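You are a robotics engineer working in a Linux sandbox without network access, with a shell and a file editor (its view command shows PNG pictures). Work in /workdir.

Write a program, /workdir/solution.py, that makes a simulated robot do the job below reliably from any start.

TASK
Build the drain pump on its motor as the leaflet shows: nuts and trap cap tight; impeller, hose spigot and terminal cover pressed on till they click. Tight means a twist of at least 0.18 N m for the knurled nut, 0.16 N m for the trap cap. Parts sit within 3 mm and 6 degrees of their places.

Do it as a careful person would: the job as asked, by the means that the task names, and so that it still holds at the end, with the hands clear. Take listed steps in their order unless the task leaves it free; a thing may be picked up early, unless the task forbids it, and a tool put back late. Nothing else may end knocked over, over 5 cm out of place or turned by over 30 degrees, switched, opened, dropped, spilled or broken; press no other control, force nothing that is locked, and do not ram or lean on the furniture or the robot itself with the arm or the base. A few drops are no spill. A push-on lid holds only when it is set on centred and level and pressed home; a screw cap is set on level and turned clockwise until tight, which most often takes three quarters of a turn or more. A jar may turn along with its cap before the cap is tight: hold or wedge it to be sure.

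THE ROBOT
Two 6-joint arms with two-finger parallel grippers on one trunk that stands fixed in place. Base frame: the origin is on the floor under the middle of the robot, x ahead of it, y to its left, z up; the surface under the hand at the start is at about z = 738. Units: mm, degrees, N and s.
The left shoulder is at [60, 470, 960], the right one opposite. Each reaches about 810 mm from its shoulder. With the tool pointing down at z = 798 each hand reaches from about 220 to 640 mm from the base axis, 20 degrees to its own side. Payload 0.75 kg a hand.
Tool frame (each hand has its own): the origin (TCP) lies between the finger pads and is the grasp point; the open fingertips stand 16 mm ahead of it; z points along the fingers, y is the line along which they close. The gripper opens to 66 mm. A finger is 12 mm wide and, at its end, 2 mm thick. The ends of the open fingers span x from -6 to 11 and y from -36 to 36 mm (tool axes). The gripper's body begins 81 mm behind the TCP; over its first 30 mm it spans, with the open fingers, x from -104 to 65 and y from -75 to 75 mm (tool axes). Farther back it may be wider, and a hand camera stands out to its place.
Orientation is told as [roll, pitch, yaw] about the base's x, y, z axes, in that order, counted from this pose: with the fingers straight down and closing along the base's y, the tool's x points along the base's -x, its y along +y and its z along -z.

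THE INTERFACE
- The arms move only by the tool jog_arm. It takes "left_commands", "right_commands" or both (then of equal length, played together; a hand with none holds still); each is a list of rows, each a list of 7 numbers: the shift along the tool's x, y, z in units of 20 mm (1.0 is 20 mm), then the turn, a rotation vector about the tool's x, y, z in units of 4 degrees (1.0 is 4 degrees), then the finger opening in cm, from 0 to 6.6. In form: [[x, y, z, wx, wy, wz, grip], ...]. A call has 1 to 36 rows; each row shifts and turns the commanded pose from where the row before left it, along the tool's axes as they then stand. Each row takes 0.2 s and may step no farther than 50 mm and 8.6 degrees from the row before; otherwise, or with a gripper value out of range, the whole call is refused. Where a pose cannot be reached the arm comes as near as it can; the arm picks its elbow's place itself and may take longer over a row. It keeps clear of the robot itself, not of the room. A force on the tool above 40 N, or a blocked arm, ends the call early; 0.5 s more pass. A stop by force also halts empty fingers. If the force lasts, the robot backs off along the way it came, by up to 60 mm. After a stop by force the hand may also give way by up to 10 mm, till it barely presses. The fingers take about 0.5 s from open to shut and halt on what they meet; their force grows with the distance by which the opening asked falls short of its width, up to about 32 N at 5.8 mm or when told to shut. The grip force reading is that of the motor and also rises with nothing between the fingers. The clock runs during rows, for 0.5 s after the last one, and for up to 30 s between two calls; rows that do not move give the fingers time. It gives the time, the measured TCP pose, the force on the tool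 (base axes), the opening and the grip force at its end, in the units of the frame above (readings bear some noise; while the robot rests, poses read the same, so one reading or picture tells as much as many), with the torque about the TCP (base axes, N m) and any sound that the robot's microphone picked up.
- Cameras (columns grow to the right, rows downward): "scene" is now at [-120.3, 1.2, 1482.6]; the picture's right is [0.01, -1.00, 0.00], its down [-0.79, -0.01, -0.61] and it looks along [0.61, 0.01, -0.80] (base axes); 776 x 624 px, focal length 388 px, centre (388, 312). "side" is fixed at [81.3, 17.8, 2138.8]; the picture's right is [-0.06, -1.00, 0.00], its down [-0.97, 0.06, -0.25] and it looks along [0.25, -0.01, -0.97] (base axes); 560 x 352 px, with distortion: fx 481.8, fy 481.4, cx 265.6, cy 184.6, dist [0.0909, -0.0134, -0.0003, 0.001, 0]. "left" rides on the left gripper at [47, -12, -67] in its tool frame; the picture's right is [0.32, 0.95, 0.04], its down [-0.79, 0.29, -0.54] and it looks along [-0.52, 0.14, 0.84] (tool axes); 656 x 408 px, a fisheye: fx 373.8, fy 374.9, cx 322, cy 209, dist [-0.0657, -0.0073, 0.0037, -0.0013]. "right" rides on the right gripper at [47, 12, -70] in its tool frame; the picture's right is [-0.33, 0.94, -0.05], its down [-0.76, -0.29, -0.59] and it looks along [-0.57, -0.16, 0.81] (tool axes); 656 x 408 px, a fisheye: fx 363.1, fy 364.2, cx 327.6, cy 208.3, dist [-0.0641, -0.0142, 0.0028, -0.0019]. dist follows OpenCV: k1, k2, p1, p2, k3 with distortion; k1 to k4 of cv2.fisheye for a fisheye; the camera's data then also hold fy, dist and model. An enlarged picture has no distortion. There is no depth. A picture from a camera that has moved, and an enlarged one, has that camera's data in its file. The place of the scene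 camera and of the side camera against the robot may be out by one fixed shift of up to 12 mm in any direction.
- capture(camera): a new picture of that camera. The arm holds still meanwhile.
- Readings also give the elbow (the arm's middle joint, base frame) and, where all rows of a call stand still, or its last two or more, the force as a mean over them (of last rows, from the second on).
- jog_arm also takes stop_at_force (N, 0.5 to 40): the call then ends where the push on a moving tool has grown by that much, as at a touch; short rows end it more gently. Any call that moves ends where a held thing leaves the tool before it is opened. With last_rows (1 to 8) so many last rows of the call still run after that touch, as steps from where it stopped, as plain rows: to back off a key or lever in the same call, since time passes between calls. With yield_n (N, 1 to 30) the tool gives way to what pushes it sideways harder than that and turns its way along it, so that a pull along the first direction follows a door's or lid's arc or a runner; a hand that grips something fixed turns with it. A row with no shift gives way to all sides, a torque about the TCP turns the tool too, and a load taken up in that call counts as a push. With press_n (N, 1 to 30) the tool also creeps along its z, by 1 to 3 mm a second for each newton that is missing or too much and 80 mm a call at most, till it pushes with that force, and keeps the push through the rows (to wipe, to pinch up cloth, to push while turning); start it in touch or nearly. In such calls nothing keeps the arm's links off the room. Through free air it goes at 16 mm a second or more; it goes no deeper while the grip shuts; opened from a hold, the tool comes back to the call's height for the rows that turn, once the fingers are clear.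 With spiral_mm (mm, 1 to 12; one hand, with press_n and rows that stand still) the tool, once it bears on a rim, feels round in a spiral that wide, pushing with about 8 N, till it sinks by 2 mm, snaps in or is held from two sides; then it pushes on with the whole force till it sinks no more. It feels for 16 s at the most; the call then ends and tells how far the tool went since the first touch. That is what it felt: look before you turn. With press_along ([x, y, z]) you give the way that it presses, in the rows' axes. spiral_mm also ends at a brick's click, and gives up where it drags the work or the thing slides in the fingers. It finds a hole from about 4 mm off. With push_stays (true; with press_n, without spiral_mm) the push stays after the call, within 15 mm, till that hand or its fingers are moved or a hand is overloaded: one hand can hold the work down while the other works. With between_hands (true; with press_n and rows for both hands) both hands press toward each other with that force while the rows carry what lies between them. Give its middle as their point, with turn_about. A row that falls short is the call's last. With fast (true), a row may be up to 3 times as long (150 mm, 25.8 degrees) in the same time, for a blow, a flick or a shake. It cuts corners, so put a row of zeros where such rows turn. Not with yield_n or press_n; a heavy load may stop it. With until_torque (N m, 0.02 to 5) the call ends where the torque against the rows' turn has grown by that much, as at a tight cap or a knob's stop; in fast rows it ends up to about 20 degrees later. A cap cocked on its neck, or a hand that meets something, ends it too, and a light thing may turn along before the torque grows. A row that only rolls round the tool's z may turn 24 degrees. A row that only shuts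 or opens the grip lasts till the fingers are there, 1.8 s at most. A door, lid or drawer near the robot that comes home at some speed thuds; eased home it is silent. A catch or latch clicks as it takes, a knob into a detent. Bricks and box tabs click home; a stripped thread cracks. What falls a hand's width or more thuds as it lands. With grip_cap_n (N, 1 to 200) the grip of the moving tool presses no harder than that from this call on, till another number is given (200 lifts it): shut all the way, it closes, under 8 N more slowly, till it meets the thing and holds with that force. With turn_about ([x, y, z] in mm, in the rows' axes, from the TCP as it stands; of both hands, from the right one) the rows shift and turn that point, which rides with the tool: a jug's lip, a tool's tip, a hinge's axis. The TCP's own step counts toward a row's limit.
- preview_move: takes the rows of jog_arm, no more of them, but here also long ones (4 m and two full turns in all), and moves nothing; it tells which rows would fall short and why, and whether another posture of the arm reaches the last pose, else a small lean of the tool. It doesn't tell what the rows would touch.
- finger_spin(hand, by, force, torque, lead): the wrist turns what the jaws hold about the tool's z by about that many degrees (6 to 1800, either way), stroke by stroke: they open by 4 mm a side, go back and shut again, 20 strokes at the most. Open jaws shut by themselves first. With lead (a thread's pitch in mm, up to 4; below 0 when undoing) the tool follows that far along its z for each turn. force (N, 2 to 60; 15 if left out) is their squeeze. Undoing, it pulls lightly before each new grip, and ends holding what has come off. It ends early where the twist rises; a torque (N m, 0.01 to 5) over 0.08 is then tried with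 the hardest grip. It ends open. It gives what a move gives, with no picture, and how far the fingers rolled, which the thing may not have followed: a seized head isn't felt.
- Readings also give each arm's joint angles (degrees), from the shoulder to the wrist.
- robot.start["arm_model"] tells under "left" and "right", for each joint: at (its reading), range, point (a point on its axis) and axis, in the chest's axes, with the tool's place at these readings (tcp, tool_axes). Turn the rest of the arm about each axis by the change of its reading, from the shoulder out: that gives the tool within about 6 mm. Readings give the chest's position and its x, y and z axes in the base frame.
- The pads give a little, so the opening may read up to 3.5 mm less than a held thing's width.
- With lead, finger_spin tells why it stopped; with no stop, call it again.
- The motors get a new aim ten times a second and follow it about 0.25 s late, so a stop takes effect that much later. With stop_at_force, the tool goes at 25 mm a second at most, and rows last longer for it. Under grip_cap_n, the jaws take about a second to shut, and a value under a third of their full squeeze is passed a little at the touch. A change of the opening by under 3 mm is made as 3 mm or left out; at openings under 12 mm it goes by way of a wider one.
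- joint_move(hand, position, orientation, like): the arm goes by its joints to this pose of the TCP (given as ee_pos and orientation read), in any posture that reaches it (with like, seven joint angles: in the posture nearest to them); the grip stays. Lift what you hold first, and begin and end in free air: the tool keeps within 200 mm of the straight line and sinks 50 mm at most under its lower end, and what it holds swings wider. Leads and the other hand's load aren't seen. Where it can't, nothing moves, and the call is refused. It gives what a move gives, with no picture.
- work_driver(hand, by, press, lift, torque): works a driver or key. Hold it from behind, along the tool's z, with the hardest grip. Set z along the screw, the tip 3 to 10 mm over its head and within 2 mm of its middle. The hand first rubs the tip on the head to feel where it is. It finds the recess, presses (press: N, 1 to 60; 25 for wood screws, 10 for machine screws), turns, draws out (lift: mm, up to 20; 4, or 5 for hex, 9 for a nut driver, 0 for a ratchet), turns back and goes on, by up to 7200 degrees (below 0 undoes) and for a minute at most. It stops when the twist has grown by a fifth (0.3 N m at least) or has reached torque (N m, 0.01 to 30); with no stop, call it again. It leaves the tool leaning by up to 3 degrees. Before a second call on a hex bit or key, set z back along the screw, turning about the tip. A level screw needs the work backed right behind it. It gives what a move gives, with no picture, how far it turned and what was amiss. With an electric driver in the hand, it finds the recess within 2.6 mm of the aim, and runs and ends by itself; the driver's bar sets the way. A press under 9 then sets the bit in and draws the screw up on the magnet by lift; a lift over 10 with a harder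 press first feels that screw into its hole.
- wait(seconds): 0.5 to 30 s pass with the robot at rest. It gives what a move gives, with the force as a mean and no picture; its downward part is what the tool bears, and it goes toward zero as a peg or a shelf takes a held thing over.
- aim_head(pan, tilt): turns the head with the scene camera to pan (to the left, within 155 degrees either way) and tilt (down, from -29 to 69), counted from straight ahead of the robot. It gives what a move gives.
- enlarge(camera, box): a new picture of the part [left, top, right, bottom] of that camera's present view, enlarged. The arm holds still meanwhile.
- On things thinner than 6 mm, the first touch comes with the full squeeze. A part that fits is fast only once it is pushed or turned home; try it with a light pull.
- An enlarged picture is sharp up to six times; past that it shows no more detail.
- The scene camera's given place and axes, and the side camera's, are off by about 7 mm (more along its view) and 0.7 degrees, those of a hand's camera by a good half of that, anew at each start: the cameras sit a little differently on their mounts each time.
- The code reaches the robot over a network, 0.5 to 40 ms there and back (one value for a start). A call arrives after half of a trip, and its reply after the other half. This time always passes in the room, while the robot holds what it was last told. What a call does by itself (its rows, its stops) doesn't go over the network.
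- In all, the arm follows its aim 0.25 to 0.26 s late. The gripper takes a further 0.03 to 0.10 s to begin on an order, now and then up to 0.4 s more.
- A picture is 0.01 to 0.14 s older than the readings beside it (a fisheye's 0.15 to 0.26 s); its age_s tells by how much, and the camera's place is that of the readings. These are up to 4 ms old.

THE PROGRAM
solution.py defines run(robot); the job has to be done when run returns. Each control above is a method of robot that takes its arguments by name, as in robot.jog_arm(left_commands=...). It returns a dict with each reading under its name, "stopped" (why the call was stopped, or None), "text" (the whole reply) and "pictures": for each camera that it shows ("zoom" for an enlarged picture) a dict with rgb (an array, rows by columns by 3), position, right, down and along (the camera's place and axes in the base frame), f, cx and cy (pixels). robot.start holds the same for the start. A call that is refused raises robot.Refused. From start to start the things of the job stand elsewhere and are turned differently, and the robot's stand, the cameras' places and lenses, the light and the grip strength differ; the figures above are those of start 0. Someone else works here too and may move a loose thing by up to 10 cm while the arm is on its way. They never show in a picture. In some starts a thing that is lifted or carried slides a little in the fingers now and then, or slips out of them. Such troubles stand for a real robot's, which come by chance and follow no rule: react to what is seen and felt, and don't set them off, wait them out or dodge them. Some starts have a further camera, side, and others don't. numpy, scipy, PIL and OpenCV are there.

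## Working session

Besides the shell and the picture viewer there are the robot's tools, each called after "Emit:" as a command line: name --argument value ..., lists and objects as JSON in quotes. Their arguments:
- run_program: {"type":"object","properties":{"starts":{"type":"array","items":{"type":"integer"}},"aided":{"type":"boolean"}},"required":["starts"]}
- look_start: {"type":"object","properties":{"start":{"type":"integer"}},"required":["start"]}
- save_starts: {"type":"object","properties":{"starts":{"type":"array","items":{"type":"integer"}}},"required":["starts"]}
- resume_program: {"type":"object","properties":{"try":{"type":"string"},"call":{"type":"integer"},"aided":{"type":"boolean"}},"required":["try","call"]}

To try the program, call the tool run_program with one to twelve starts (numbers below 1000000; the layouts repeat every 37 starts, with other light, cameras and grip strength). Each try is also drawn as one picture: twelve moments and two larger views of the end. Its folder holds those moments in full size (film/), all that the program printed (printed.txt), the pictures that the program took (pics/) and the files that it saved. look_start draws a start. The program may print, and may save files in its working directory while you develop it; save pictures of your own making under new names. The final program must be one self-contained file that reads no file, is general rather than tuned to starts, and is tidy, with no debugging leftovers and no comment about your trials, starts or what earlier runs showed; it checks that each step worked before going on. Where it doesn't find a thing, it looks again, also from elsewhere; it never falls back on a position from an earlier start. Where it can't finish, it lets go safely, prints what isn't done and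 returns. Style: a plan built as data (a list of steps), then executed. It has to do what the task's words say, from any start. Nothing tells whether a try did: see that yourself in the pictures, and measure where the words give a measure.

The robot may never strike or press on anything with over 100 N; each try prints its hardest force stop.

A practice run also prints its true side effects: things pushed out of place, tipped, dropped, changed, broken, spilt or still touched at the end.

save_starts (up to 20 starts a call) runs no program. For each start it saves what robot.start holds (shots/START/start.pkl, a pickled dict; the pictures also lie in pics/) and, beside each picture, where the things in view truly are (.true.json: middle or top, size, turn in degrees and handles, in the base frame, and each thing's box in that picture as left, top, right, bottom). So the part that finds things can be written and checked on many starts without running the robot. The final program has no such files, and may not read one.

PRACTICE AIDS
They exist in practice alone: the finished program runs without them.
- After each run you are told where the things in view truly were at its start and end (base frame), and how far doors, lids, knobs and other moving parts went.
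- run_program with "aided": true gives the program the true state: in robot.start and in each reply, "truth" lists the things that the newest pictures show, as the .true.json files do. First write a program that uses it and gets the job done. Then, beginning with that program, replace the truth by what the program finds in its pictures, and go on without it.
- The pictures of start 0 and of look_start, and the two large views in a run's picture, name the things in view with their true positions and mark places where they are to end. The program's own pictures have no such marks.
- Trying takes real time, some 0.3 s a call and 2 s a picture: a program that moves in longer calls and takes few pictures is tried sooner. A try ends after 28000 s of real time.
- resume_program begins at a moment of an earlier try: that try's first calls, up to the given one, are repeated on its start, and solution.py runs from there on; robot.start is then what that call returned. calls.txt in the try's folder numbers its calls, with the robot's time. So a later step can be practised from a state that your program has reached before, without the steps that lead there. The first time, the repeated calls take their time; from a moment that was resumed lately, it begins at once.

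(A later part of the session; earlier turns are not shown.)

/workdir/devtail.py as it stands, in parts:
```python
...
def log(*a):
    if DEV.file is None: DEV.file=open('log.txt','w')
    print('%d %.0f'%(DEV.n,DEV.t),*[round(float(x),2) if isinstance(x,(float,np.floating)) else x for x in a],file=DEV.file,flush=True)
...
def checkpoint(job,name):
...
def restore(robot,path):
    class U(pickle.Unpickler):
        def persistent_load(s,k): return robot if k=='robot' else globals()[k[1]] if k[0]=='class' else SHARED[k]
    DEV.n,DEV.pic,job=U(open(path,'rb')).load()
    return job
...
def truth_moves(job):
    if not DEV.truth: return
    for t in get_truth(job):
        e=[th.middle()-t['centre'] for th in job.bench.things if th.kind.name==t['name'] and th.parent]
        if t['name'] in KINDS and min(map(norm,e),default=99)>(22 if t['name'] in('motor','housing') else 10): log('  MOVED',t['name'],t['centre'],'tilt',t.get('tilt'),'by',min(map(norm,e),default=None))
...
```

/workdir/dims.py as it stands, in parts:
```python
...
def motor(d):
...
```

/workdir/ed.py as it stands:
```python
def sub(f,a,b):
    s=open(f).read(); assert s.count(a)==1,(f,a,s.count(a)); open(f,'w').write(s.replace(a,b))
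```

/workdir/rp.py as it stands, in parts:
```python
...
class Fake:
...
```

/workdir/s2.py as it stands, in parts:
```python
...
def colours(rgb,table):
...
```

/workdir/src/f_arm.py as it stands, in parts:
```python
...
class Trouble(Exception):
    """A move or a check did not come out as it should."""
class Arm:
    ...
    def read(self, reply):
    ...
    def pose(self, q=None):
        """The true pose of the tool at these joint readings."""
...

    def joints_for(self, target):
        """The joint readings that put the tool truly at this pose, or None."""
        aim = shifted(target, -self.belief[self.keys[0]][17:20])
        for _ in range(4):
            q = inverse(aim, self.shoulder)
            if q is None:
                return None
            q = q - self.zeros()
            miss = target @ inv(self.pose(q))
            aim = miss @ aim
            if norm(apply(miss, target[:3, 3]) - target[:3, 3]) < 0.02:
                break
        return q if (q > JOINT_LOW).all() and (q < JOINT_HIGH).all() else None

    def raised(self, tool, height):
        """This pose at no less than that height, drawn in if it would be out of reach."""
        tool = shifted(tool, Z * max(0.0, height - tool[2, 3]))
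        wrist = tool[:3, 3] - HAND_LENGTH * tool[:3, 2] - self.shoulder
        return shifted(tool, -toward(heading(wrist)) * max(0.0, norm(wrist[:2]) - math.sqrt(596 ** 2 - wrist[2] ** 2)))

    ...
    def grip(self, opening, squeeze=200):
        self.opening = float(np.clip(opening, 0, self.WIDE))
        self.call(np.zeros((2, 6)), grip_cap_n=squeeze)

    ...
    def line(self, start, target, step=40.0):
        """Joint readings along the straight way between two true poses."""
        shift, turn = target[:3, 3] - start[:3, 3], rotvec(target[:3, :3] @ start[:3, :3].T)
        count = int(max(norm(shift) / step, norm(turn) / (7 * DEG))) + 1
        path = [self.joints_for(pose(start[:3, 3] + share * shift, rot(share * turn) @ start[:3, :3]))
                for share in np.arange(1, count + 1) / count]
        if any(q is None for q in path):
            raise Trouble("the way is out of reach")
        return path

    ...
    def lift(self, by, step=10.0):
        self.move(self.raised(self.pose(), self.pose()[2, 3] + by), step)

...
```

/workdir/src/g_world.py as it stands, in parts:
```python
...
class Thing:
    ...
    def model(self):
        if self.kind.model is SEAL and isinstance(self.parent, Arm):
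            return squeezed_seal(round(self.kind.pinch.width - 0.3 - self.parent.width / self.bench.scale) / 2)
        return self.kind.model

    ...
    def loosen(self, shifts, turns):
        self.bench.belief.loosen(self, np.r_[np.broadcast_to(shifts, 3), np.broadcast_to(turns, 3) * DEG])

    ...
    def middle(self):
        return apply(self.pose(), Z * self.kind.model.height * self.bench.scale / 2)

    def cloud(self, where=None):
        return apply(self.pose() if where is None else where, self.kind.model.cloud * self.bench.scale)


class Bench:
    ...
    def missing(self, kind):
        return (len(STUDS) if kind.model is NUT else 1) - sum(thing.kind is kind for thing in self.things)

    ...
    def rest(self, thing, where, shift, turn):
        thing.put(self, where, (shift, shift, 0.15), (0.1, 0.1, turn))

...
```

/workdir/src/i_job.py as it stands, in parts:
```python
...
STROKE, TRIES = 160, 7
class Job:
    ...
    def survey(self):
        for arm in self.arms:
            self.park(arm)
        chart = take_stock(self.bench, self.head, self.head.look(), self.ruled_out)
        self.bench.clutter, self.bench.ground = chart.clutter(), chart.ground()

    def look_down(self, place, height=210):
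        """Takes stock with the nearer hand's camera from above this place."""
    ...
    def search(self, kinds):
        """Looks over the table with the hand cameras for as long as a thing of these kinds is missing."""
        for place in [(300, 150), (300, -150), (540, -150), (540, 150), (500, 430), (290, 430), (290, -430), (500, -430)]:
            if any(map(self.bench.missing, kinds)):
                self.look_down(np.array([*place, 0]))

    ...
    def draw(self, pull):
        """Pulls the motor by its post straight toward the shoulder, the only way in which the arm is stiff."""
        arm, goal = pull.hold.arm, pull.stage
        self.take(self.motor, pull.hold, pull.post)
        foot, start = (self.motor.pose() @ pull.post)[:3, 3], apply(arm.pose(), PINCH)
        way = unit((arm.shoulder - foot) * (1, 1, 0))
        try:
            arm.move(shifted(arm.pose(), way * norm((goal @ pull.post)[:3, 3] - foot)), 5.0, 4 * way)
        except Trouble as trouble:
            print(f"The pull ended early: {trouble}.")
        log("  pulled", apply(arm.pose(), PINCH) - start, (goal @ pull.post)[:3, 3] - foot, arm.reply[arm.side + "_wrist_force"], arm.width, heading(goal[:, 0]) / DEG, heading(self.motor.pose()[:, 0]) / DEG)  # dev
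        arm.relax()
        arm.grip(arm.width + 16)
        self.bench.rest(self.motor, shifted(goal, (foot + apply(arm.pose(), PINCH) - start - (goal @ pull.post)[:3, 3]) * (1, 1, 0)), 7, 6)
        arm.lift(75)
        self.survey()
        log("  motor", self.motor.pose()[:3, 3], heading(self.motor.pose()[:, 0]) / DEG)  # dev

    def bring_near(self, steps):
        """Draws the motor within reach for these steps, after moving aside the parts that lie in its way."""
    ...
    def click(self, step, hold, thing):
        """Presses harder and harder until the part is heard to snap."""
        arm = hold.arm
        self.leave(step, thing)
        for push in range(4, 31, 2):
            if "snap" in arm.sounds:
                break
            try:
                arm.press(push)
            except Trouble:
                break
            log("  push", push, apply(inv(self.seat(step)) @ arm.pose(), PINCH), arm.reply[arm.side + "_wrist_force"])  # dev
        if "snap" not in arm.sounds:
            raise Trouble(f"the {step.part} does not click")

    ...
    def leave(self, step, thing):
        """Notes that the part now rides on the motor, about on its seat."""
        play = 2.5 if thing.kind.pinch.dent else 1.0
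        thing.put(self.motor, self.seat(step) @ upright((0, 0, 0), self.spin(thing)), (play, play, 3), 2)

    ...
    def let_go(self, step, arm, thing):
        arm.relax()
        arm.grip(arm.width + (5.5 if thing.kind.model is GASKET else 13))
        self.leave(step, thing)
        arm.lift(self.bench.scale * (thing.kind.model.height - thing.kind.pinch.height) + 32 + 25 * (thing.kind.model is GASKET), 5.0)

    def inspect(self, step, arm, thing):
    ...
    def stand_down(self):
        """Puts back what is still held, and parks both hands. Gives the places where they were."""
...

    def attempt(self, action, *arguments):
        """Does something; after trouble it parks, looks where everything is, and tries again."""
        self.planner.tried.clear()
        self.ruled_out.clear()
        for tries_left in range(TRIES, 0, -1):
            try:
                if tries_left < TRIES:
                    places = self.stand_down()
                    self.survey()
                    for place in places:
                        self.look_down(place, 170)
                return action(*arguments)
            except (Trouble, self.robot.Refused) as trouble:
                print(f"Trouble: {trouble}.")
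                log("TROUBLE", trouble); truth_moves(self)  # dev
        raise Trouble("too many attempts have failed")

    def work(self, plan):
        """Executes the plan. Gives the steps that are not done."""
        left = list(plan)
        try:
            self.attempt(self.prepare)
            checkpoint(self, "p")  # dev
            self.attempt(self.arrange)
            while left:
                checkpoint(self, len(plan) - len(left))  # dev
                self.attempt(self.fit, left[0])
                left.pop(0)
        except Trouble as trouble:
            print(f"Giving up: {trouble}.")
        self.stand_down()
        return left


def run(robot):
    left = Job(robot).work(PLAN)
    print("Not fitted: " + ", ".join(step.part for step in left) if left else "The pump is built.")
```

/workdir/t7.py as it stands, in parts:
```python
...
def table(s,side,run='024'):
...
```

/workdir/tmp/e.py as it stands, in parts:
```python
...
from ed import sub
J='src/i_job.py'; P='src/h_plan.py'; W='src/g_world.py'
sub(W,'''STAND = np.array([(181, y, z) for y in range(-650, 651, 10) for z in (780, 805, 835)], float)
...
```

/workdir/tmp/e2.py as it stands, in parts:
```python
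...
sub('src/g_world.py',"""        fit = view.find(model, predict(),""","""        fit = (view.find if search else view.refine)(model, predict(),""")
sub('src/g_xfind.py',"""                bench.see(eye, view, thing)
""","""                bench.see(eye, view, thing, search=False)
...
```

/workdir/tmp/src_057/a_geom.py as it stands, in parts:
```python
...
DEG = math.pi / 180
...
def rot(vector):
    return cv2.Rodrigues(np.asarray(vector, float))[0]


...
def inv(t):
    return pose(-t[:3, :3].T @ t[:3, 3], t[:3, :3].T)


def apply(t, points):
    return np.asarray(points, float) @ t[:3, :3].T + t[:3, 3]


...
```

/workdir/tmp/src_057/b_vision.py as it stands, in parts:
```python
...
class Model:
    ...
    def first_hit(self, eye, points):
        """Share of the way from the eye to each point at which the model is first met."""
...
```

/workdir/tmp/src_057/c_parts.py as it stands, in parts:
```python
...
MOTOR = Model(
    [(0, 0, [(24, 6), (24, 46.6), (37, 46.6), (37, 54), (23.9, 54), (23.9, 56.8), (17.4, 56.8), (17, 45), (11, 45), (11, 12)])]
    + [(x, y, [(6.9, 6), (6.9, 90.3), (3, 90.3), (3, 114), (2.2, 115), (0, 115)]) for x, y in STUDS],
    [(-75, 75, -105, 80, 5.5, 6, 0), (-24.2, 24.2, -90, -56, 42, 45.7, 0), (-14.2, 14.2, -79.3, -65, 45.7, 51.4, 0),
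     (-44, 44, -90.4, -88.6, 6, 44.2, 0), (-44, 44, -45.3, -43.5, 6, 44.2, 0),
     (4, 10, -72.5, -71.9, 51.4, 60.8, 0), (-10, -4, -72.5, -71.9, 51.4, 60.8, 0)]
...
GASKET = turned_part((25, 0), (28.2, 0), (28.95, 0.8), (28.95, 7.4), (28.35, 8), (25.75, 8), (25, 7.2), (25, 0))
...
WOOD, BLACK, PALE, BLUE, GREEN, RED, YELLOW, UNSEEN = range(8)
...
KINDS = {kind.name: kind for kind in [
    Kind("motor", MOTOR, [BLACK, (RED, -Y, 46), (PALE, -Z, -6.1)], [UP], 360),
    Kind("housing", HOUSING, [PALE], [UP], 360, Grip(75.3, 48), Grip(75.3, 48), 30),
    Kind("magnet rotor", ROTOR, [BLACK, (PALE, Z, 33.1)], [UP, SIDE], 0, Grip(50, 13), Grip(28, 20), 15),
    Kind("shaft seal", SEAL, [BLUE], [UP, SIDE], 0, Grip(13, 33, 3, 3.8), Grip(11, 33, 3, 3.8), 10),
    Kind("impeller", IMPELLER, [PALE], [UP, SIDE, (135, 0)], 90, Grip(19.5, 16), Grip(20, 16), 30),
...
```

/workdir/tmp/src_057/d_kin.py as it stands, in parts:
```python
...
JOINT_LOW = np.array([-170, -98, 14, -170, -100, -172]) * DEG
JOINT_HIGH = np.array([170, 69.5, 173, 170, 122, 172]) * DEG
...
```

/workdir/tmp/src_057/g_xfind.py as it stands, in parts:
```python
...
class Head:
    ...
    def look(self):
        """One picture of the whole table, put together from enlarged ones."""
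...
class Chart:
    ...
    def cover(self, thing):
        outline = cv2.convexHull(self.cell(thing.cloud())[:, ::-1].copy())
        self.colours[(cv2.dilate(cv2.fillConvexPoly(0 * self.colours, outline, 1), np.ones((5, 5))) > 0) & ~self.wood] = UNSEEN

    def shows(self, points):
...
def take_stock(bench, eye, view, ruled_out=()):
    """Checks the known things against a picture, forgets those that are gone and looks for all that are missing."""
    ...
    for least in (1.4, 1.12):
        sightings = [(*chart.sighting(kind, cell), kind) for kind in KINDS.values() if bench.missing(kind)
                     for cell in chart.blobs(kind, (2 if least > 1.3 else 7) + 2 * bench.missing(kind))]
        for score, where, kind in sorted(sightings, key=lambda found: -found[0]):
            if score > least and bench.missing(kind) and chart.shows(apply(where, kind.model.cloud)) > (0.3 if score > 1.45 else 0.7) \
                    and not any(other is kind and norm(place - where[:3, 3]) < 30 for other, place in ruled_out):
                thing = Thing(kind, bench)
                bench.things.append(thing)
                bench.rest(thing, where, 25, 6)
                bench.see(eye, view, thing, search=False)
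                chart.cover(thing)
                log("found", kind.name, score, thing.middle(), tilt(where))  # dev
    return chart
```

View /workdir/tmp/g.png

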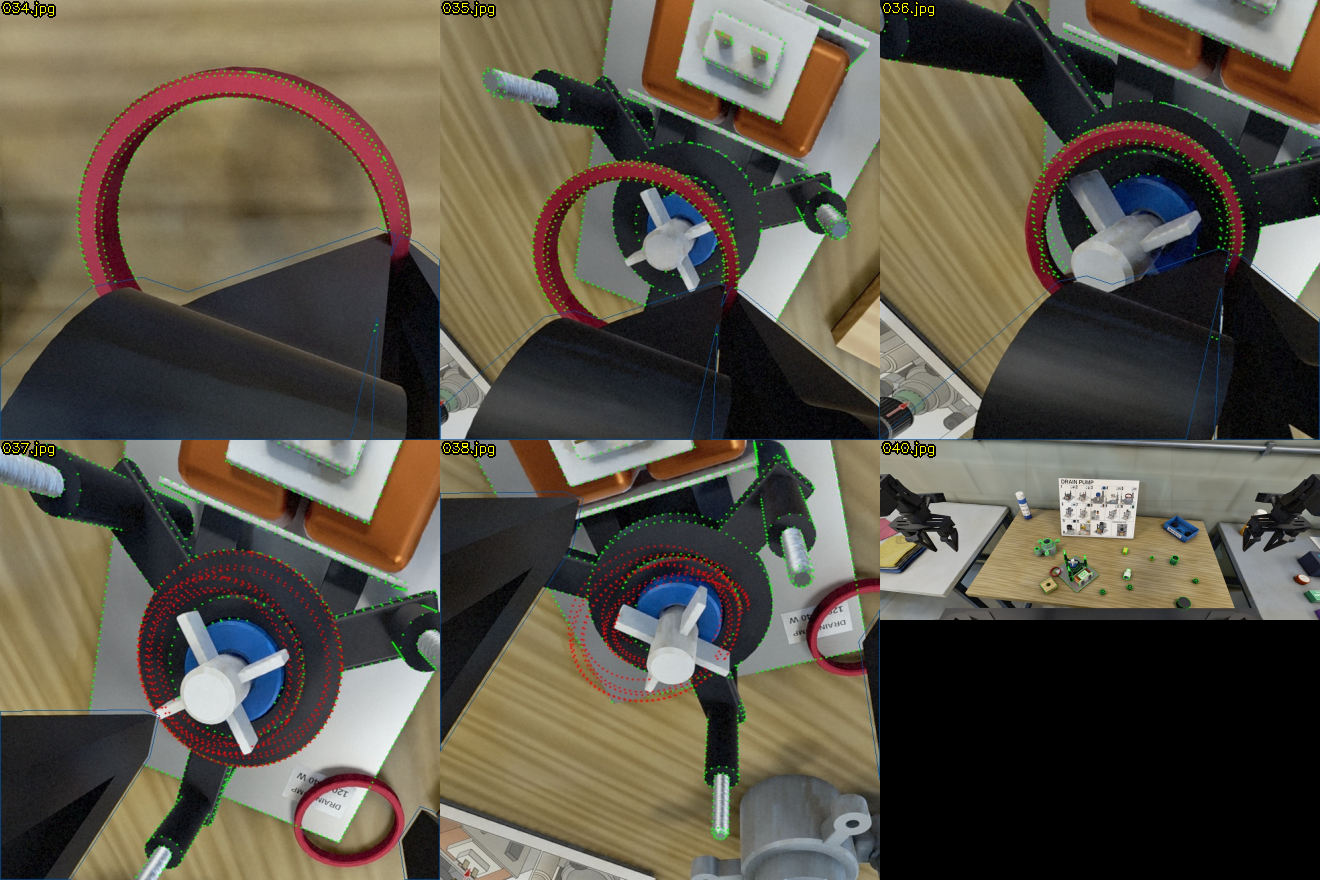

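```bash
cd /workdir && python - <<'E'
from ed import sub
f='src/i_job.py'
sub(f,"""        arm.grip(arm.width + (5.5 if thing.kind.model is GASKET else 13))
        self.leave(step, thing)
        arm.lift(self.bench.scale * (thing.kind.model.height - thing.kind.pinch.height) + 32 + 25 * (thing.kind.model is GASKET), 5.0)
""","""        self.leave(step, thing)
        if thing.kind.model is GASKET:
            # The ring may jam between the fingers, which get room to open only as they rise.
            for opening, rise in ((arm.width + 5.5, 8), (12.5, 17)):
                arm.grip(opening)
                arm.lift(rise, 4.0)
        else:
            arm.grip(arm.width + 13)
        arm.lift(self.bench.scale * (thing.kind.model.height - thing.kind.pinch.height) + 32, 5.0)
""")
sub(f,"""        self.survey()
        if self.bench.missing(thing.kind):
""","""        self.survey()
        self.search([thing.kind])
        if self.bench.missing(thing.kind):
""")
f='src/g_xfind.py'
sub(f,"""        self.colours[(cv2.dilate(cv2.fillConvexPoly(0 * self.colours, outline, 1), np.ones((5, 5))) > 0) & ~self.wood] = UNSEEN
""","""        hidden = cv2.dilate(cv2.fillConvexPoly(0 * self.colours, outline, 1), np.ones((5, 5)))
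        if thing is self.bench.motor and self.bench.fallen:
            # What has fallen may lie on the base plate, so that counts as a part of the table.
            cells = np.argwhere(hidden)
            eye, points = (apply(inv(thing.pose()), p) / self.bench.scale for p in (self.eye, np.c_[cells + self.CORNER, np.full(len(cells), self.bench.top)]))
            heights = eye[2] + np.hstack([MOTOR.first_hit(eye, some) for some in np.array_split(points, 12)]) * (points[:, 2] - eye[2])
            plate, hidden[tuple(cells.T)] = hidden > 0, heights > 6.2
            hidden = cv2.dilate(hidden, np.ones((7, 7)))
            self.wood |= plate & (hidden == 0) & (self.colours == PALE)
            self.colours[self.wood] = WOOD
        self.colours[(hidden > 0) & ~self.wood] = UNSEEN
""")
sub(f,"""                bench.rest(thing, where, 25, 6)
""","""                bench.rest(thing, where, 25, 6)
                if kind in bench.fallen and cKDTree(motor.cloud()).query(thing.cloud())[0].min() < 25:
                    thing.loosen((0, 0, 4), (5, 5, 0))
""")
E
ls runs/059_start7/pics | grep png | sort -n | head -30 | tr '\n' ' '; cat > t13.py <<'E'
exec(open('rp.py').read().split("if __name__")[0])
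job=restore(None,'runs/059_start7/cp/3.pkl'); os.chdir('tmp')
b=job.bench; b.things=[t for t in b.things if t.kind.model is not GASKET]; b.fallen.append(KINDS['gasket ring'])
job.head.robot=Fake('059_start7',int(sys.argv[1])); view=job.head.look()
chart=take_stock(b,job.head,view)
pal=np.array([(90,160,200),(0,0,0),(230,230,230),(255,80,0),(0,200,0),(0,0,255),(0,255,255),(120,60,120)],np.uint8)
c=(b.motor.middle()[:2]-chart.CORNER).astype(int)
cv2.imwrite('g.png',cv2.resize(pal[chart.colours[max(c[0]-170,0):c[0]+230,c[1]-200:c[1]+200]][::-1,::-1],None,fx=1.3,fy=1.3))
E
```

```text
218_zoom.png 223_zoom.png 235_zoom.png 239_zoom.png 246_zoom.png 254_zoom.png 261_zoom.png 265_zoom.png 269_scene.png 270_zoom.png 271_zoom.png 272_zoom.png 273_zoom.png 274_zoom.png 275_zoom.png 276_scene.png 279_scene.png 280_zoom.png 281_zoom.png 282_zoom.png 283_zoom.png 284_zoom.png 285_zoom.png 290_zoom.png 294_zoom.png 299_scene.png 300_zoom.png 301_zoom.png 302_zoom.png 303_zoom.png 
```

```bash
cd /workdir && time python t13.py 269 | grep -v " ok " | cut -c1-150; python t13.py 269 | grep gasket | cut -c1-150
```

```text
found gasket ring 1.53 [424.9  229.77 743.05] 0.0
  see 33 gasket ring ok 0.73 166 [ 0.7 -0.8  0.4 -8.5 -1.9  0. ] range -0.0 Bench 948
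found gasket ring 1.53 [424.9  229.77 743.05] 0.0
real	0m2.456s
user	0m2.807s
sys	0m0.432s
```

View /workdir/tmp/g.png

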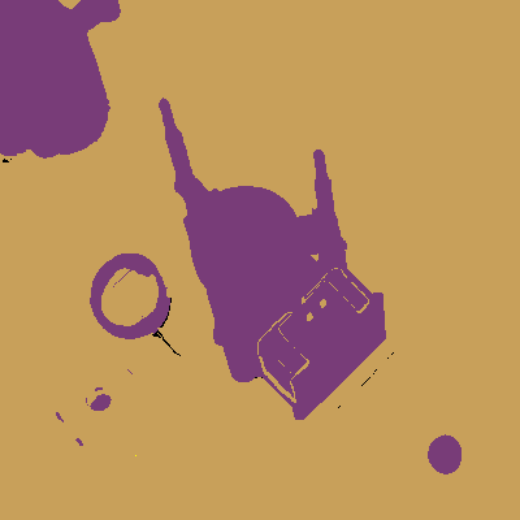

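```bash
cd /workdir && grep -B12 -A4 "out of reach" runs/056_start4/log.txt | grep -v " see .* ok" | cut -c1-150; cat src/d_kin.py
```

```text
710 1012   seated True [0.26 0.01 0.35] 0.23
710 1012   TRUTH knurled nut [-0.5  0.2 -0.5] tilt 0 yaw -122.0 motor [344.0, -101.0] -121.0
710 1012 CHECKPOINT 7 call 710
710 1012 hop knurled nut [556.99 -88.71 740.6 ] [ 462.   -228.    732.16] [0. 0. 1.] (-40, 330, Grip(height=12.5, width=25, ahead=3.0, dent=0, cant=0,
710 1012 take knurled nut right -40 270 (12.5, 25, 3.0, 0, 0, 0)
717 1027   settle 2 [ 0.81 -0.78  0.05] [ 0.07 -0.02 -0.04 -0.03 -0.02  0.12]
718 1028   at [ 0.6   0.03 -0.19]
718 1028   settle 0 [0.04 0.32 0.51] [ 0.07 -0.02 -0.04 -0.03 -0.02  0.12]
719 1030   width 23.0 24.63 33.1
720 1032 TROUBLE the way is out of reach


# ---------------------------------------------------------------- arm kinematics

UPPER_ARM, FOREARM, HAND_LENGTH = (59.55, 300.0), 300.0, 199.8
TOOL_AXES = np.array([[0.0, 0, 1], [0, 1, 0], [-1, 0, 0]])
FINGERS_DOWN = np.diag([-1.0, 1, -1])
JOINT_LOW = np.array([-170, -98, 14, -170, -100, -172]) * DEG
JOINT_HIGH = np.array([170, 69.5, 173, 170, 122, 172]) * DEG
JOINT_MARGIN = np.array([8, 2, 8, 8, 8, 6]) * DEG


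def forward(q, shoulder, longer=(0, 0, 0)):
    r = rot(Z * q[0]) @ rot(Y * q[1])
    elbow = shoulder + r @ (UPPER_ARM[0], 0, UPPER_ARM[1] + longer[0])
    r = r @ rot(Y * (q[2] - 90 * DEG))
    wrist = elbow + r[:, 0] * (FOREARM + longer[1])
    r = r @ rot(X * q[3]) @ rot(Y * q[4]) @ rot(X * q[5])
    return pose(wrist + r[:, 0] * (HAND_LENGTH + longer[2]), r @ TOOL_AXES)


def inverse(tool, shoulder):
    """Joint angles with the elbow up and the wrist unflipped, or None out of reach."""
    x, y, z = tool[:3, 3] - HAND_LENGTH * tool[:3, 2] - shoulder
    upper, span = math.hypot(*UPPER_ARM), math.sqrt(x * x + y * y + z * z)
    if not 60 < span < upper + FOREARM:
        return None
    bend, kink = math.acos((span ** 2 - upper ** 2 - FOREARM ** 2) / (2 * upper * FOREARM)), math.atan2(*UPPER_ARM)
    lean = math.atan2(math.hypot(x, y), z) - math.atan2(FOREARM * math.sin(bend), upper + FOREARM * math.cos(bend))
    q = [math.atan2(y, x), lean - kink, bend + kink]
    r = (rot(Z * q[0]) @ rot(Y * (q[1] + q[2] - 90 * DEG))).T @ tool[:3, :3] @ TOOL_AXES.T
    return np.array(q + [math.atan2(r[1, 0], -r[2, 0]), math.acos(np.clip(r[0, 0], -1, 1)), math.atan2(r[0, 1], r[0, 2])])


def jacobian(q, shoulder):
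    """Shift (mm) and turn of the tool, in base axes, for a turn of each joint."""
    here = forward(q, shoulder)
    moved = [forward(q + step, shoulder) for step in 1e-5 * np.eye(6)]
    return 1e5 * np.array([np.r_[t[:3, 3] - here[:3, 3], rotvec(t[:3, :3] @ here[:3, :3].T)] for t in moved]).T
```

```bash
cd /workdir && python - <<'E'
from ed import sub
f='src/f_arm.py'
sub(f,'''    def joints_for(self, target):
        """The joint readings that put the tool truly at this pose, or None."""''','''    def joints_for(self, target, give=0.0):
        """The joint readings that put the tool truly at this pose, or None. A joint may end at its limit, `give` short."""''')
sub(f,"return q if (q > JOINT_LOW).all() and (q < JOINT_HIGH).all() else None","return q.clip(JOINT_LOW, JOINT_HIGH) if (q > JOINT_LOW - give).all() and (q < JOINT_HIGH + give).all() else None")
sub(f,"rot(share * turn) @ start[:3, :3]))\n","rot(share * turn) @ start[:3, :3]), 20 * DEG)\n")
sub(f,"math.sqrt(596 ** 2 - wrist[2] ** 2)","math.sqrt(max(596 ** 2 - wrist[2] ** 2, 0))")
f='src/i_job.py'
s=open(f).read()
i=s.index("    def attempt(self")
s=s[:i]+'''    def attempt(self, action, *arguments):
        """Does something; after trouble it parks, looks where everything is, and tries again."""
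        self.planner.tried.clear()
        self.ruled_out.clear()
        for failures in range(TRIES):
            try:
                if failures and action != self.stand_down:
                    places = self.stand_down()
                    self.survey()
                    for place in places:
                        self.look_down(place, 170)
                return action(*arguments)
            except (Trouble, self.robot.Refused, ValueError) as trouble:
                print(f"Trouble: {trouble}.")
                log("TROUBLE", trouble if isinstance(trouble, Trouble) else traceback.format_exc(limit=-3)); truth_moves(self)  # dev
        raise Trouble("too many attempts have failed")

    def work(self, plan):
        """Executes the plan. Gives the steps that are not done."""
        left = list(plan)
        try:
            self.attempt(self.prepare)
            checkpoint(self, "p")  # dev
            self.attempt(self.arrange)
            while left:
                checkpoint(self, len(plan) - len(left))  # dev
                self.attempt(self.fit, left[0])
                left.pop(0)
        except Trouble as trouble:
            print(f"Giving up: {trouble}.")
        with contextlib.suppress(Trouble):
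            self.attempt(self.stand_down)
        return left


'''+s[s.index("def run(robot)"):]
open(f,'w').write(s)
E
python build.py all devtail.py "run=guarded(spied(run))"
```

```text
import ok 2014 lines
```

Emit:
run_program --starts '[3,5,12,14,15,16,17]' --aided true

```text
start 3: the program ran to its end; ended at 1570 s after 1151 calls; force stops 1, the hardest at 45 N; side effects: none; picture: runs/060_start3/film.png
truly, at the start (base frame, mm): pump motor middle [430.0, -120.0, 794.0], turned -15.0 degrees; magnet rotor middle [274.0, 63.0, 767.0], turned -72.0 degrees; shaft seal middle [341.0, -390.0, 741.0]; gasket ring middle [542.0, 294.0, 737.0]; pump housing middle [477.0, 124.0, 774.0], turned -124.0 degrees; check valve middle [267.0, -251.0, 747.0], turned 22.0 degrees; coin strainer middle [545.0, -430.0, 755.0], turned 48.0 degrees; impeller middle [625.0, -284.0, 745.0], turned 90.0 degrees; knurled nut middle [290.0, 251.0, 742.0], turned -4.0 degrees; knurled nut middle [402.0, 394.0, 742.0], turned 14.0 degrees; knurled nut middle [261.0, -416.0, 742.0], turned -173.0 degrees; hose spigot middle [395.0, -429.0, 751.0], turned 76.0 degrees; trap cap middle [489.0, -327.0, 749.0], turned -98.0 degrees; terminal cover middle [333.0, -325.0, 744.0], turned -19.0 degrees; rotor block middle [353.0, 186.0, 744.0], turned -115.0 degrees; leaflet middle [728.0, 9.0, 874.0], turned -95.0 degrees
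truly, at the end (base frame, mm): pump motor middle [384.0, -151.0, 794.0], turned -1.0 degrees; magnet rotor middle [384.0, -138.0, 784.0], turned -39.0 degrees; shaft seal middle [386.0, -138.0, 794.0]; gasket ring middle [384.0, -137.0, 794.0]; pump housing middle [389.0, -124.0, 831.0], turned -1.0 degrees; check valve middle [441.0, -107.0, 845.0], turned 52.0 degrees; coin strainer middle [383.0, -137.0, 863.0], turned 6.0 degrees; impeller middle [384.0, -138.0, 819.0], turned 138.0 degrees; knurled nut middle [436.0, -174.0, 850.0], turned -134.0 degrees; knurled nut middle [332.0, -173.0, 850.0], turned -78.0 degrees; knurled nut middle [385.0, -74.0, 850.0], turned 139.0 degrees; hose spigot middle [441.0, -107.0, 859.0], turned 61.0 degrees; trap cap middle [383.0, -137.0, 874.0], turned 79.0 degrees; terminal cover middle [383.0, -214.0, 793.0], turned 0.0 degrees
Trouble: the right arm was stopped in row 6 (right hand): the force on the tool passed its limit at 45 N (the readings are from after the stop); the commanded pose is now the measured one.
Trouble: the gasket ring has caught on the impeller.
Trouble: the right arm was stopped in row 7 (right hand): the held thing left the tool; the commanded pose is now the measured one.
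The pump is built.

start 5: the program ran to its end; ended at 1092 s after 679 calls; force stops 0; side effects: none; picture: runs/060_start5/film.png
truly, at the start (base frame, mm): pump motor middle [405.0, 19.0, 799.0], turned -175.0 degrees; magnet rotor middle [410.0, 352.0, 772.0], turned -111.0 degrees; shaft seal middle [464.0, 457.0, 747.0]; gasket ring middle [580.0, 373.0, 743.0]; pump housing middle [527.0, 228.0, 778.0], turned 99.0 degrees; check valve middle [353.0, -153.0, 753.0], turned -19.0 degrees; coin strainer middle [583.0, 60.0, 760.0], turned 76.0 degrees; impeller middle [400.0, 264.0, 751.0], turned -174.0 degrees; knurled nut middle [409.0, -311.0, 747.0], turned -40.0 degrees; knurled nut middle [332.0, -286.0, 747.0], turned -165.0 degrees; knurled nut middle [555.0, -202.0, 747.0], turned -127.0 degrees; hose spigot middle [485.0, -200.0, 756.0], turned -147.0 degrees; trap cap middle [275.0, -384.0, 754.0], turned -155.0 degrees; terminal cover middle [539.0, -74.0, 750.0], turned -31.0 degrees; rotor block middle [347.0, 204.0, 750.0], turned -94.0 degrees
truly, at the end (base frame, mm): pump motor middle [340.0, -89.0, 799.0], turned 172.0 degrees; magnet rotor middle [374.0, -68.0, 805.0], turned -172.0 degrees; shaft seal middle [373.0, -56.0, 802.0]; gasket ring middle [411.0, -466.0, 743.0]; pump housing middle [527.0, 228.0, 778.0], turned 99.0 degrees; check valve middle [516.0, -333.0, 753.0], turned -34.0 degrees; coin strainer middle [583.0, 60.0, 760.0], turned 76.0 degrees; impeller middle [373.0, -34.0, 804.0], turned 170.0 degrees; knurled nut middle [409.0, -311.0, 747.0], turned -40.0 degrees; knurled nut middle [332.0, -286.0, 747.0], turned -165.0 degrees; knurled nut middle [555.0, -202.0, 747.0], turned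 -127.0 degrees; hose spigot middle [485.0, -200.0, 756.0], turned -147.0 degrees; trap cap middle [275.0, -384.0, 754.0], turned -155.0 degrees; terminal cover middle [539.0, -74.0, 750.0], turned -31.0 degrees; rotor block middle [347.0, 204.0, 750.0], turned -94.0 degrees
Trouble: the gasket ring has caught on the impeller.
Trouble: the gasket ring is not in the hand as it was.
Trouble: the right arm was stopped in row 4 (right hand): the held thing left the tool; the commanded pose is now the measured one.
Trouble: the right arm was stopped in row 4 (right hand): the held thing left the tool; the commanded pose is now the measured one.
Trouble: the gasket ring is not in the hand as it was.
Trouble: the right arm was stopped in row 3 (right hand): the held thing left the tool; the commanded pose is now the measured one.
Trouble: the right arm was stopped in row 3 (right hand): the held thing left the tool; the commanded pose is now the measured one.
Giving up: too many attempts have failed.
Not fitted: gasket ring, housing, knurled nut, knurled nut, knurled nut, check valve, hose spigot, coin strainer, trap cap, terminal cover

start 12: the program ran to its end; ended at 1314 s after 975 calls; force stops 0; side effects: none; picture: runs/060_start12/film.png
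truly, at the start (base frame, mm): pump motor middle [407.0, -17.0, 795.0], turned 127.0 degrees; magnet rotor middle [546.0, 69.0, 772.0], turned 76.0 degrees; shaft seal middle [423.0, -199.0, 749.0]; gasket ring middle [296.0, 398.0, 746.0]; pump housing middle [520.0, 243.0, 777.0], turned 50.0 degrees; check valve middle [326.0, 292.0, 754.0], turned -4.0 degrees; coin strainer middle [550.0, 2.0, 761.0], turned -90.0 degrees; impeller middle [653.0, -216.0, 752.0], turned -101.0 degrees; knurled nut middle [543.0, -212.0, 749.0], turned 8.0 degrees; knurled nut middle [595.0, -83.0, 749.0], turned -80.0 degrees; knurled nut middle [485.0, 364.0, 749.0], turned -160.0 degrees; hose spigot middle [453.0, -306.0, 757.0], turned -78.0 degrees; trap cap middle [400.0, -381.0, 755.0], turned 140.0 degrees; terminal cover middle [538.0, -290.0, 751.0], turned 134.0 degrees; rotor block middle [375.0, 182.0, 751.0], turned -29.0 degrees; leaflet middle [756.0, 58.0, 873.0], turned -84.0 degrees
truly, at the end (base frame, mm): pump motor middle [354.0, -64.0, 795.0], turned 112.0 degrees; magnet rotor middle [343.0, -68.0, 787.0], turned 35.0 degrees; shaft seal middle [341.0, -69.0, 796.0]; gasket ring middle [343.0, -69.0, 796.0]; pump housing middle [330.0, -68.0, 827.0], turned 112.0 degrees; check valve middle [299.0, -32.0, 839.0], turned 2.0 degrees; coin strainer middle [343.0, -68.0, 855.0], turned -83.0 degrees; impeller middle [343.0, -68.0, 817.0], turned 66.0 degrees; knurled nut middle [291.0, -89.0, 844.0], turned -159.0 degrees; knurled nut middle [390.0, -99.0, 844.0], turned 160.0 degrees; knurled nut middle [356.0, -14.0, 844.0], turned 17.0 degrees; hose spigot middle [299.0, -32.0, 851.0], turned -99.0 degrees; trap cap middle [343.0, -69.0, 865.0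], turned -21.0 degrees; terminal cover middle [405.0, -44.0, 794.0], turned 112.0 degrees
The pump is built.

start 14: the program ran to its end; ended at 1690 s after 1210 calls; force stops 0; side effects: none; picture: runs/060_start14/film.png
truly, at the start (base frame, mm): pump motor middle [420.0, -35.0, 800.0], turned -88.0 degrees; magnet rotor middle [278.0, -124.0, 774.0], turned -99.0 degrees; shaft seal middle [218.0, -337.0, 750.0]; gasket ring middle [526.0, 89.0, 746.0]; pump housing middle [553.0, 269.0, 780.0], turned 105.0 degrees; check valve middle [432.0, -241.0, 755.0], turned -170.0 degrees; coin strainer middle [383.0, -216.0, 762.0], turned -148.0 degrees; impeller middle [424.0, 239.0, 753.0], turned -172.0 degrees; knurled nut middle [255.0, -223.0, 750.0], turned -44.0 degrees; knurled nut middle [320.0, -206.0, 750.0], turned -143.0 degrees; knurled nut middle [402.0, 128.0, 750.0], turned 140.0 degrees; hose spigot middle [562.0, -36.0, 759.0], turned 113.0 degrees; trap cap middle [431.0, -333.0, 757.0], turned 174.0 degrees; terminal cover middle [393.0, -269.0, 752.0], turned -137.0 degrees; rotor block middle [350.0, 194.0, 752.0], turned -85.0 degrees; leaflet middle [693.0, -119.0, 866.0], turned -96.0 degrees
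truly, at the end (base frame, mm): pump motor middle [376.0, -118.0, 800.0], turned -107.0 degrees; magnet rotor middle [388.0, -121.0, 790.0], turned -76.0 degrees; shaft seal middle [389.0, -122.0, 800.0]; gasket ring middle [388.0, -122.0, 800.0]; pump housing middle [398.0, -131.0, 834.0], turned -107.0 degrees; check valve middle [399.0, -183.0, 847.0], turned -172.0 degrees; coin strainer middle [387.0, -121.0, 864.0], turned -137.0 degrees; impeller middle [388.0, -121.0, 823.0], turned -152.0 degrees; knurled nut middle [446.0, -139.0, 852.0], turned -121.0 degrees; knurled nut middle [341.0, -158.0, 852.0], turned -43.0 degrees; knurled nut middle [369.0, -64.0, 852.0], turned 58.0 degrees; hose spigot middle [400.0, -183.0, 860.0], turned -64.0 degrees; trap cap middle [388.0, -122.0, 875.0], turned -34.0 degrees; terminal cover middle [319.0, -100.0, 798.0], turned 73.0 degrees; rotor block middle [350.0, 194.0, 752.0], turned -85.0 degrees
Trouble: the gasket ring has caught on the impeller.
The pump is built.

start 15: the program ran to its end; ended at 1255 s after 897 calls; force stops 0; side effects: none; picture: runs/060_start15/film.png
truly, at the start (base frame, mm): pump motor middle [496.0, 18.0, 796.0], turned -102.0 degrees; magnet rotor middle [545.0, 297.0, 771.0], turned -55.0 degrees; shaft seal middle [597.0, 310.0, 746.0]; gasket ring middle [406.0, 414.0, 743.0]; pump housing middle [537.0, 180.0, 777.0], turned -3.0 degrees; check valve middle [633.0, 455.0, 752.0], turned -113.0 degrees; coin strainer middle [559.0, -337.0, 759.0], turned 8.0 degrees; impeller middle [352.0, -271.0, 750.0], turned -163.0 degrees; knurled nut middle [562.0, -203.0, 747.0], turned -135.0 degrees; knurled nut middle [338.0, 33.0, 747.0], turned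 -20.0 degrees; knurled nut middle [630.0, -135.0, 747.0], turned 47.0 degrees; hose spigot middle [352.0, -141.0, 755.0], turned 160.0 degrees; trap cap middle [701.0, -347.0, 753.0], turned 165.0 degrees; terminal cover middle [447.0, -318.0, 749.0], turned 66.0 degrees; rotor block middle [420.0, 239.0, 769.0], turned 37.0 degrees
truly, at the end (base frame, mm): pump motor middle [403.0, 139.0, 796.0], turned -75.0 degrees; magnet rotor middle [416.0, 143.0, 787.0], turned -93.0 degrees; shaft seal middle [416.0, 141.0, 796.0]; gasket ring middle [378.0, 260.0, 761.0]; pump housing middle [473.0, -130.0, 777.0], turned 30.0 degrees; check valve middle [633.0, 455.0, 752.0], turned -113.0 degrees; coin strainer middle [559.0, -337.0, 759.0], turned 8.0 degrees; impeller middle [416.0, 143.0, 820.0], turned -31.0 degrees; knurled nut middle [562.0, -203.0, 747.0], turned -135.0 degrees; knurled nut middle [520.0, 395.0, 747.0], turned 40.0 degrees; knurled nut middle [630.0, -135.0, 747.0], turned 47.0 degrees; hose spigot middle [352.0, -141.0, 755.0], turned 160.0 degrees; trap cap middle [701.0, -347.0, 753.0], turned 165.0 degrees; terminal cover middle [447.0, -318.0, 749.0], turned 66.0 degrees; rotor block middle [416.0, 253.0, 769.0], turned -149.0 degrees
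Trouble: the gasket ring does not show on its seat.
Trouble: the gasket ring does not show on its seat.
Trouble: the gasket ring does not show on its seat.
Trouble: the gasket ring does not show on its seat.
Trouble: the gasket ring does not show on its seat.
Trouble: the gasket ring does not show on its seat.
Trouble: the gasket ring does not show on its seat.
Giving up: too many attempts have failed.
Not fitted: gasket ring, housing, knurled nut, knurled nut, knurled nut, check valve, hose spigot, coin strainer, trap cap, terminal cover

start 16: the program ran to its end; ended at 1987 s after 1298 calls; force stops 0; side effects: none; picture: runs/060_start16/film.png
truly, at the start (base frame, mm): pump motor middle [550.0, 45.0, 794.0], turned 129.0 degrees; magnet rotor middle [362.0, 377.0, 770.0], turned 168.0 degrees; shaft seal middle [639.0, -260.0, 748.0]; gasket ring middle [519.0, 178.0, 744.0]; pump housing middle [678.0, 262.0, 776.0], turned 143.0 degrees; check valve middle [418.0, -292.0, 753.0], turned 126.0 degrees; coin strainer middle [369.0, -146.0, 759.0], turned -68.0 degrees; impeller middle [445.0, 373.0, 751.0], turned 52.0 degrees; knurled nut middle [376.0, -40.0, 748.0], turned 163.0 degrees; knurled nut middle [345.0, 278.0, 748.0], turned 140.0 degrees; knurled nut middle [562.0, -224.0, 748.0], turned -55.0 degrees; hose spigot middle [670.0, -121.0, 756.0], turned 156.0 degrees; trap cap middle [482.0, -187.0, 754.0], turned -116.0 degrees; terminal cover middle [576.0, -140.0, 750.0], turned 177.0 degrees; rotor block middle [433.0, 235.0, 750.0], turned -68.0 degrees
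truly, at the end (base frame, mm): pump motor middle [416.0, -148.0, 794.0], turned 174.0 degrees; magnet rotor middle [394.0, -124.0, 800.0], turned -45.0 degrees; shaft seal middle [403.0, -114.0, 798.0]; gasket ring middle [424.0, -167.0, 797.0]; pump housing middle [707.0, 263.0, 776.0], turned 169.0 degrees; check valve middle [418.0, -292.0, 753.0], turned 126.0 degrees; coin strainer middle [498.0, -333.0, 759.0], turned -112.0 degrees; impeller middle [417.0, -103.0, 800.0], turned 134.0 degrees; knurled nut middle [393.0, -381.0, 748.0], turned 163.0 degrees; knurled nut middle [345.0, 278.0, 748.0], turned 140.0 degrees; knurled nut middle [562.0, -224.0, 748.0], turned -55.0 degrees; hose spigot middle [670.0, -121.0, 756.0], turned 156.0 degrees; trap cap middle [501.0, -441.0, 754.0], turned -103.0 degrees; terminal cover middle [576.0, -140.0, 750.0], turned 177.0 degrees; rotor block middle [433.0, 235.0, 750.0], turned -68.0 degrees
Trouble: the trap cap is not where it was.
Trouble: the gasket ring does not hang well.
Trouble: the right arm was stopped in row 1 (right hand): the held thing left the tool; the commanded pose is now the measured one.
Trouble: the right arm was stopped in row 7 (right hand): the held thing left the tool; the commanded pose is now the measured one.
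Trouble: the right arm was stopped in row 8 (right hand): the held thing left the tool; the commanded pose is now the measured one.
Trouble: the right arm was stopped in row 8 (right hand): the held thing left the tool; the commanded pose is now the measured one.
Trouble: the fingers did not close on the housing.
Trouble: the housing does not go in.
Trouble: the housing does not go in.
Trouble: the housing does not go in.
Trouble: the housing does not go in.
Trouble: the housing does not go in.
Trouble: the housing does not go in.
Giving up: too many attempts have failed.
Not fitted: housing, knurled nut, knurled nut, knurled nut, check valve, hose spigot, coin strainer, trap cap, terminal cover

start 17: the program ran to its end; ended at 1340 s after 962 calls; force stops 0; side effects: none; picture: runs/060_start17/film.png
truly, at the start (base frame, mm): pump motor middle [297.0, 35.0, 808.0], turned 173.0 degrees; magnet rotor middle [524.0, 354.0, 782.0], turned 84.0 degrees; shaft seal middle [433.0, -96.0, 757.0]; gasket ring middle [337.0, 461.0, 753.0]; pump housing middle [409.0, 236.0, 788.0], turned -98.0 degrees; check valve middle [440.0, -11.0, 763.0], turned -73.0 degrees; coin strainer middle [252.0, -145.0, 770.0], turned 173.0 degrees; impeller middle [424.0, -330.0, 761.0], turned -103.0 degrees; knurled nut middle [307.0, 361.0, 758.0], turned -4.0 degrees; knurled nut middle [246.0, 462.0, 758.0], turned 44.0 degrees; knurled nut middle [231.0, -268.0, 758.0], turned 77.0 degrees; hose spigot middle [439.0, -212.0, 766.0], turned -125.0 degrees; trap cap middle [537.0, -256.0, 764.0], turned 62.0 degrees; terminal cover middle [559.0, -148.0, 760.0], turned -122.0 degrees; rotor block middle [285.0, 219.0, 780.0], turned 94.0 degrees
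truly, at the end (base frame, mm): pump motor middle [277.0, 55.0, 808.0], turned -176.0 degrees; magnet rotor middle [278.0, 43.0, 798.0], turned 27.0 degrees; shaft seal middle [278.0, 41.0, 808.0]; gasket ring middle [278.0, 43.0, 808.0]; pump housing middle [273.0, 30.0, 844.0], turned -176.0 degrees; check valve middle [225.0, 10.0, 857.0], turned -143.0 degrees; coin strainer middle [278.0, 44.0, 874.0], turned 57.0 degrees; impeller middle [278.0, 43.0, 832.0], turned -42.0 degrees; knurled nut middle [282.0, -19.0, 862.0], turned -41.0 degrees; knurled nut middle [326.0, 81.0, 862.0], turned 3.0 degrees; knurled nut middle [225.0, 75.0, 862.0], turned 127.0 degrees; hose spigot middle [225.0, 10.0, 870.0], turned -31.0 degrees; trap cap middle [278.0, 44.0, 885.0], turned -153.0 degrees; terminal cover middle [273.0, 116.0, 807.0], turned -177.0 degrees; rotor block middle [285.0, 219.0, 780.0], turned 94.0 degrees
The pump is built.
```

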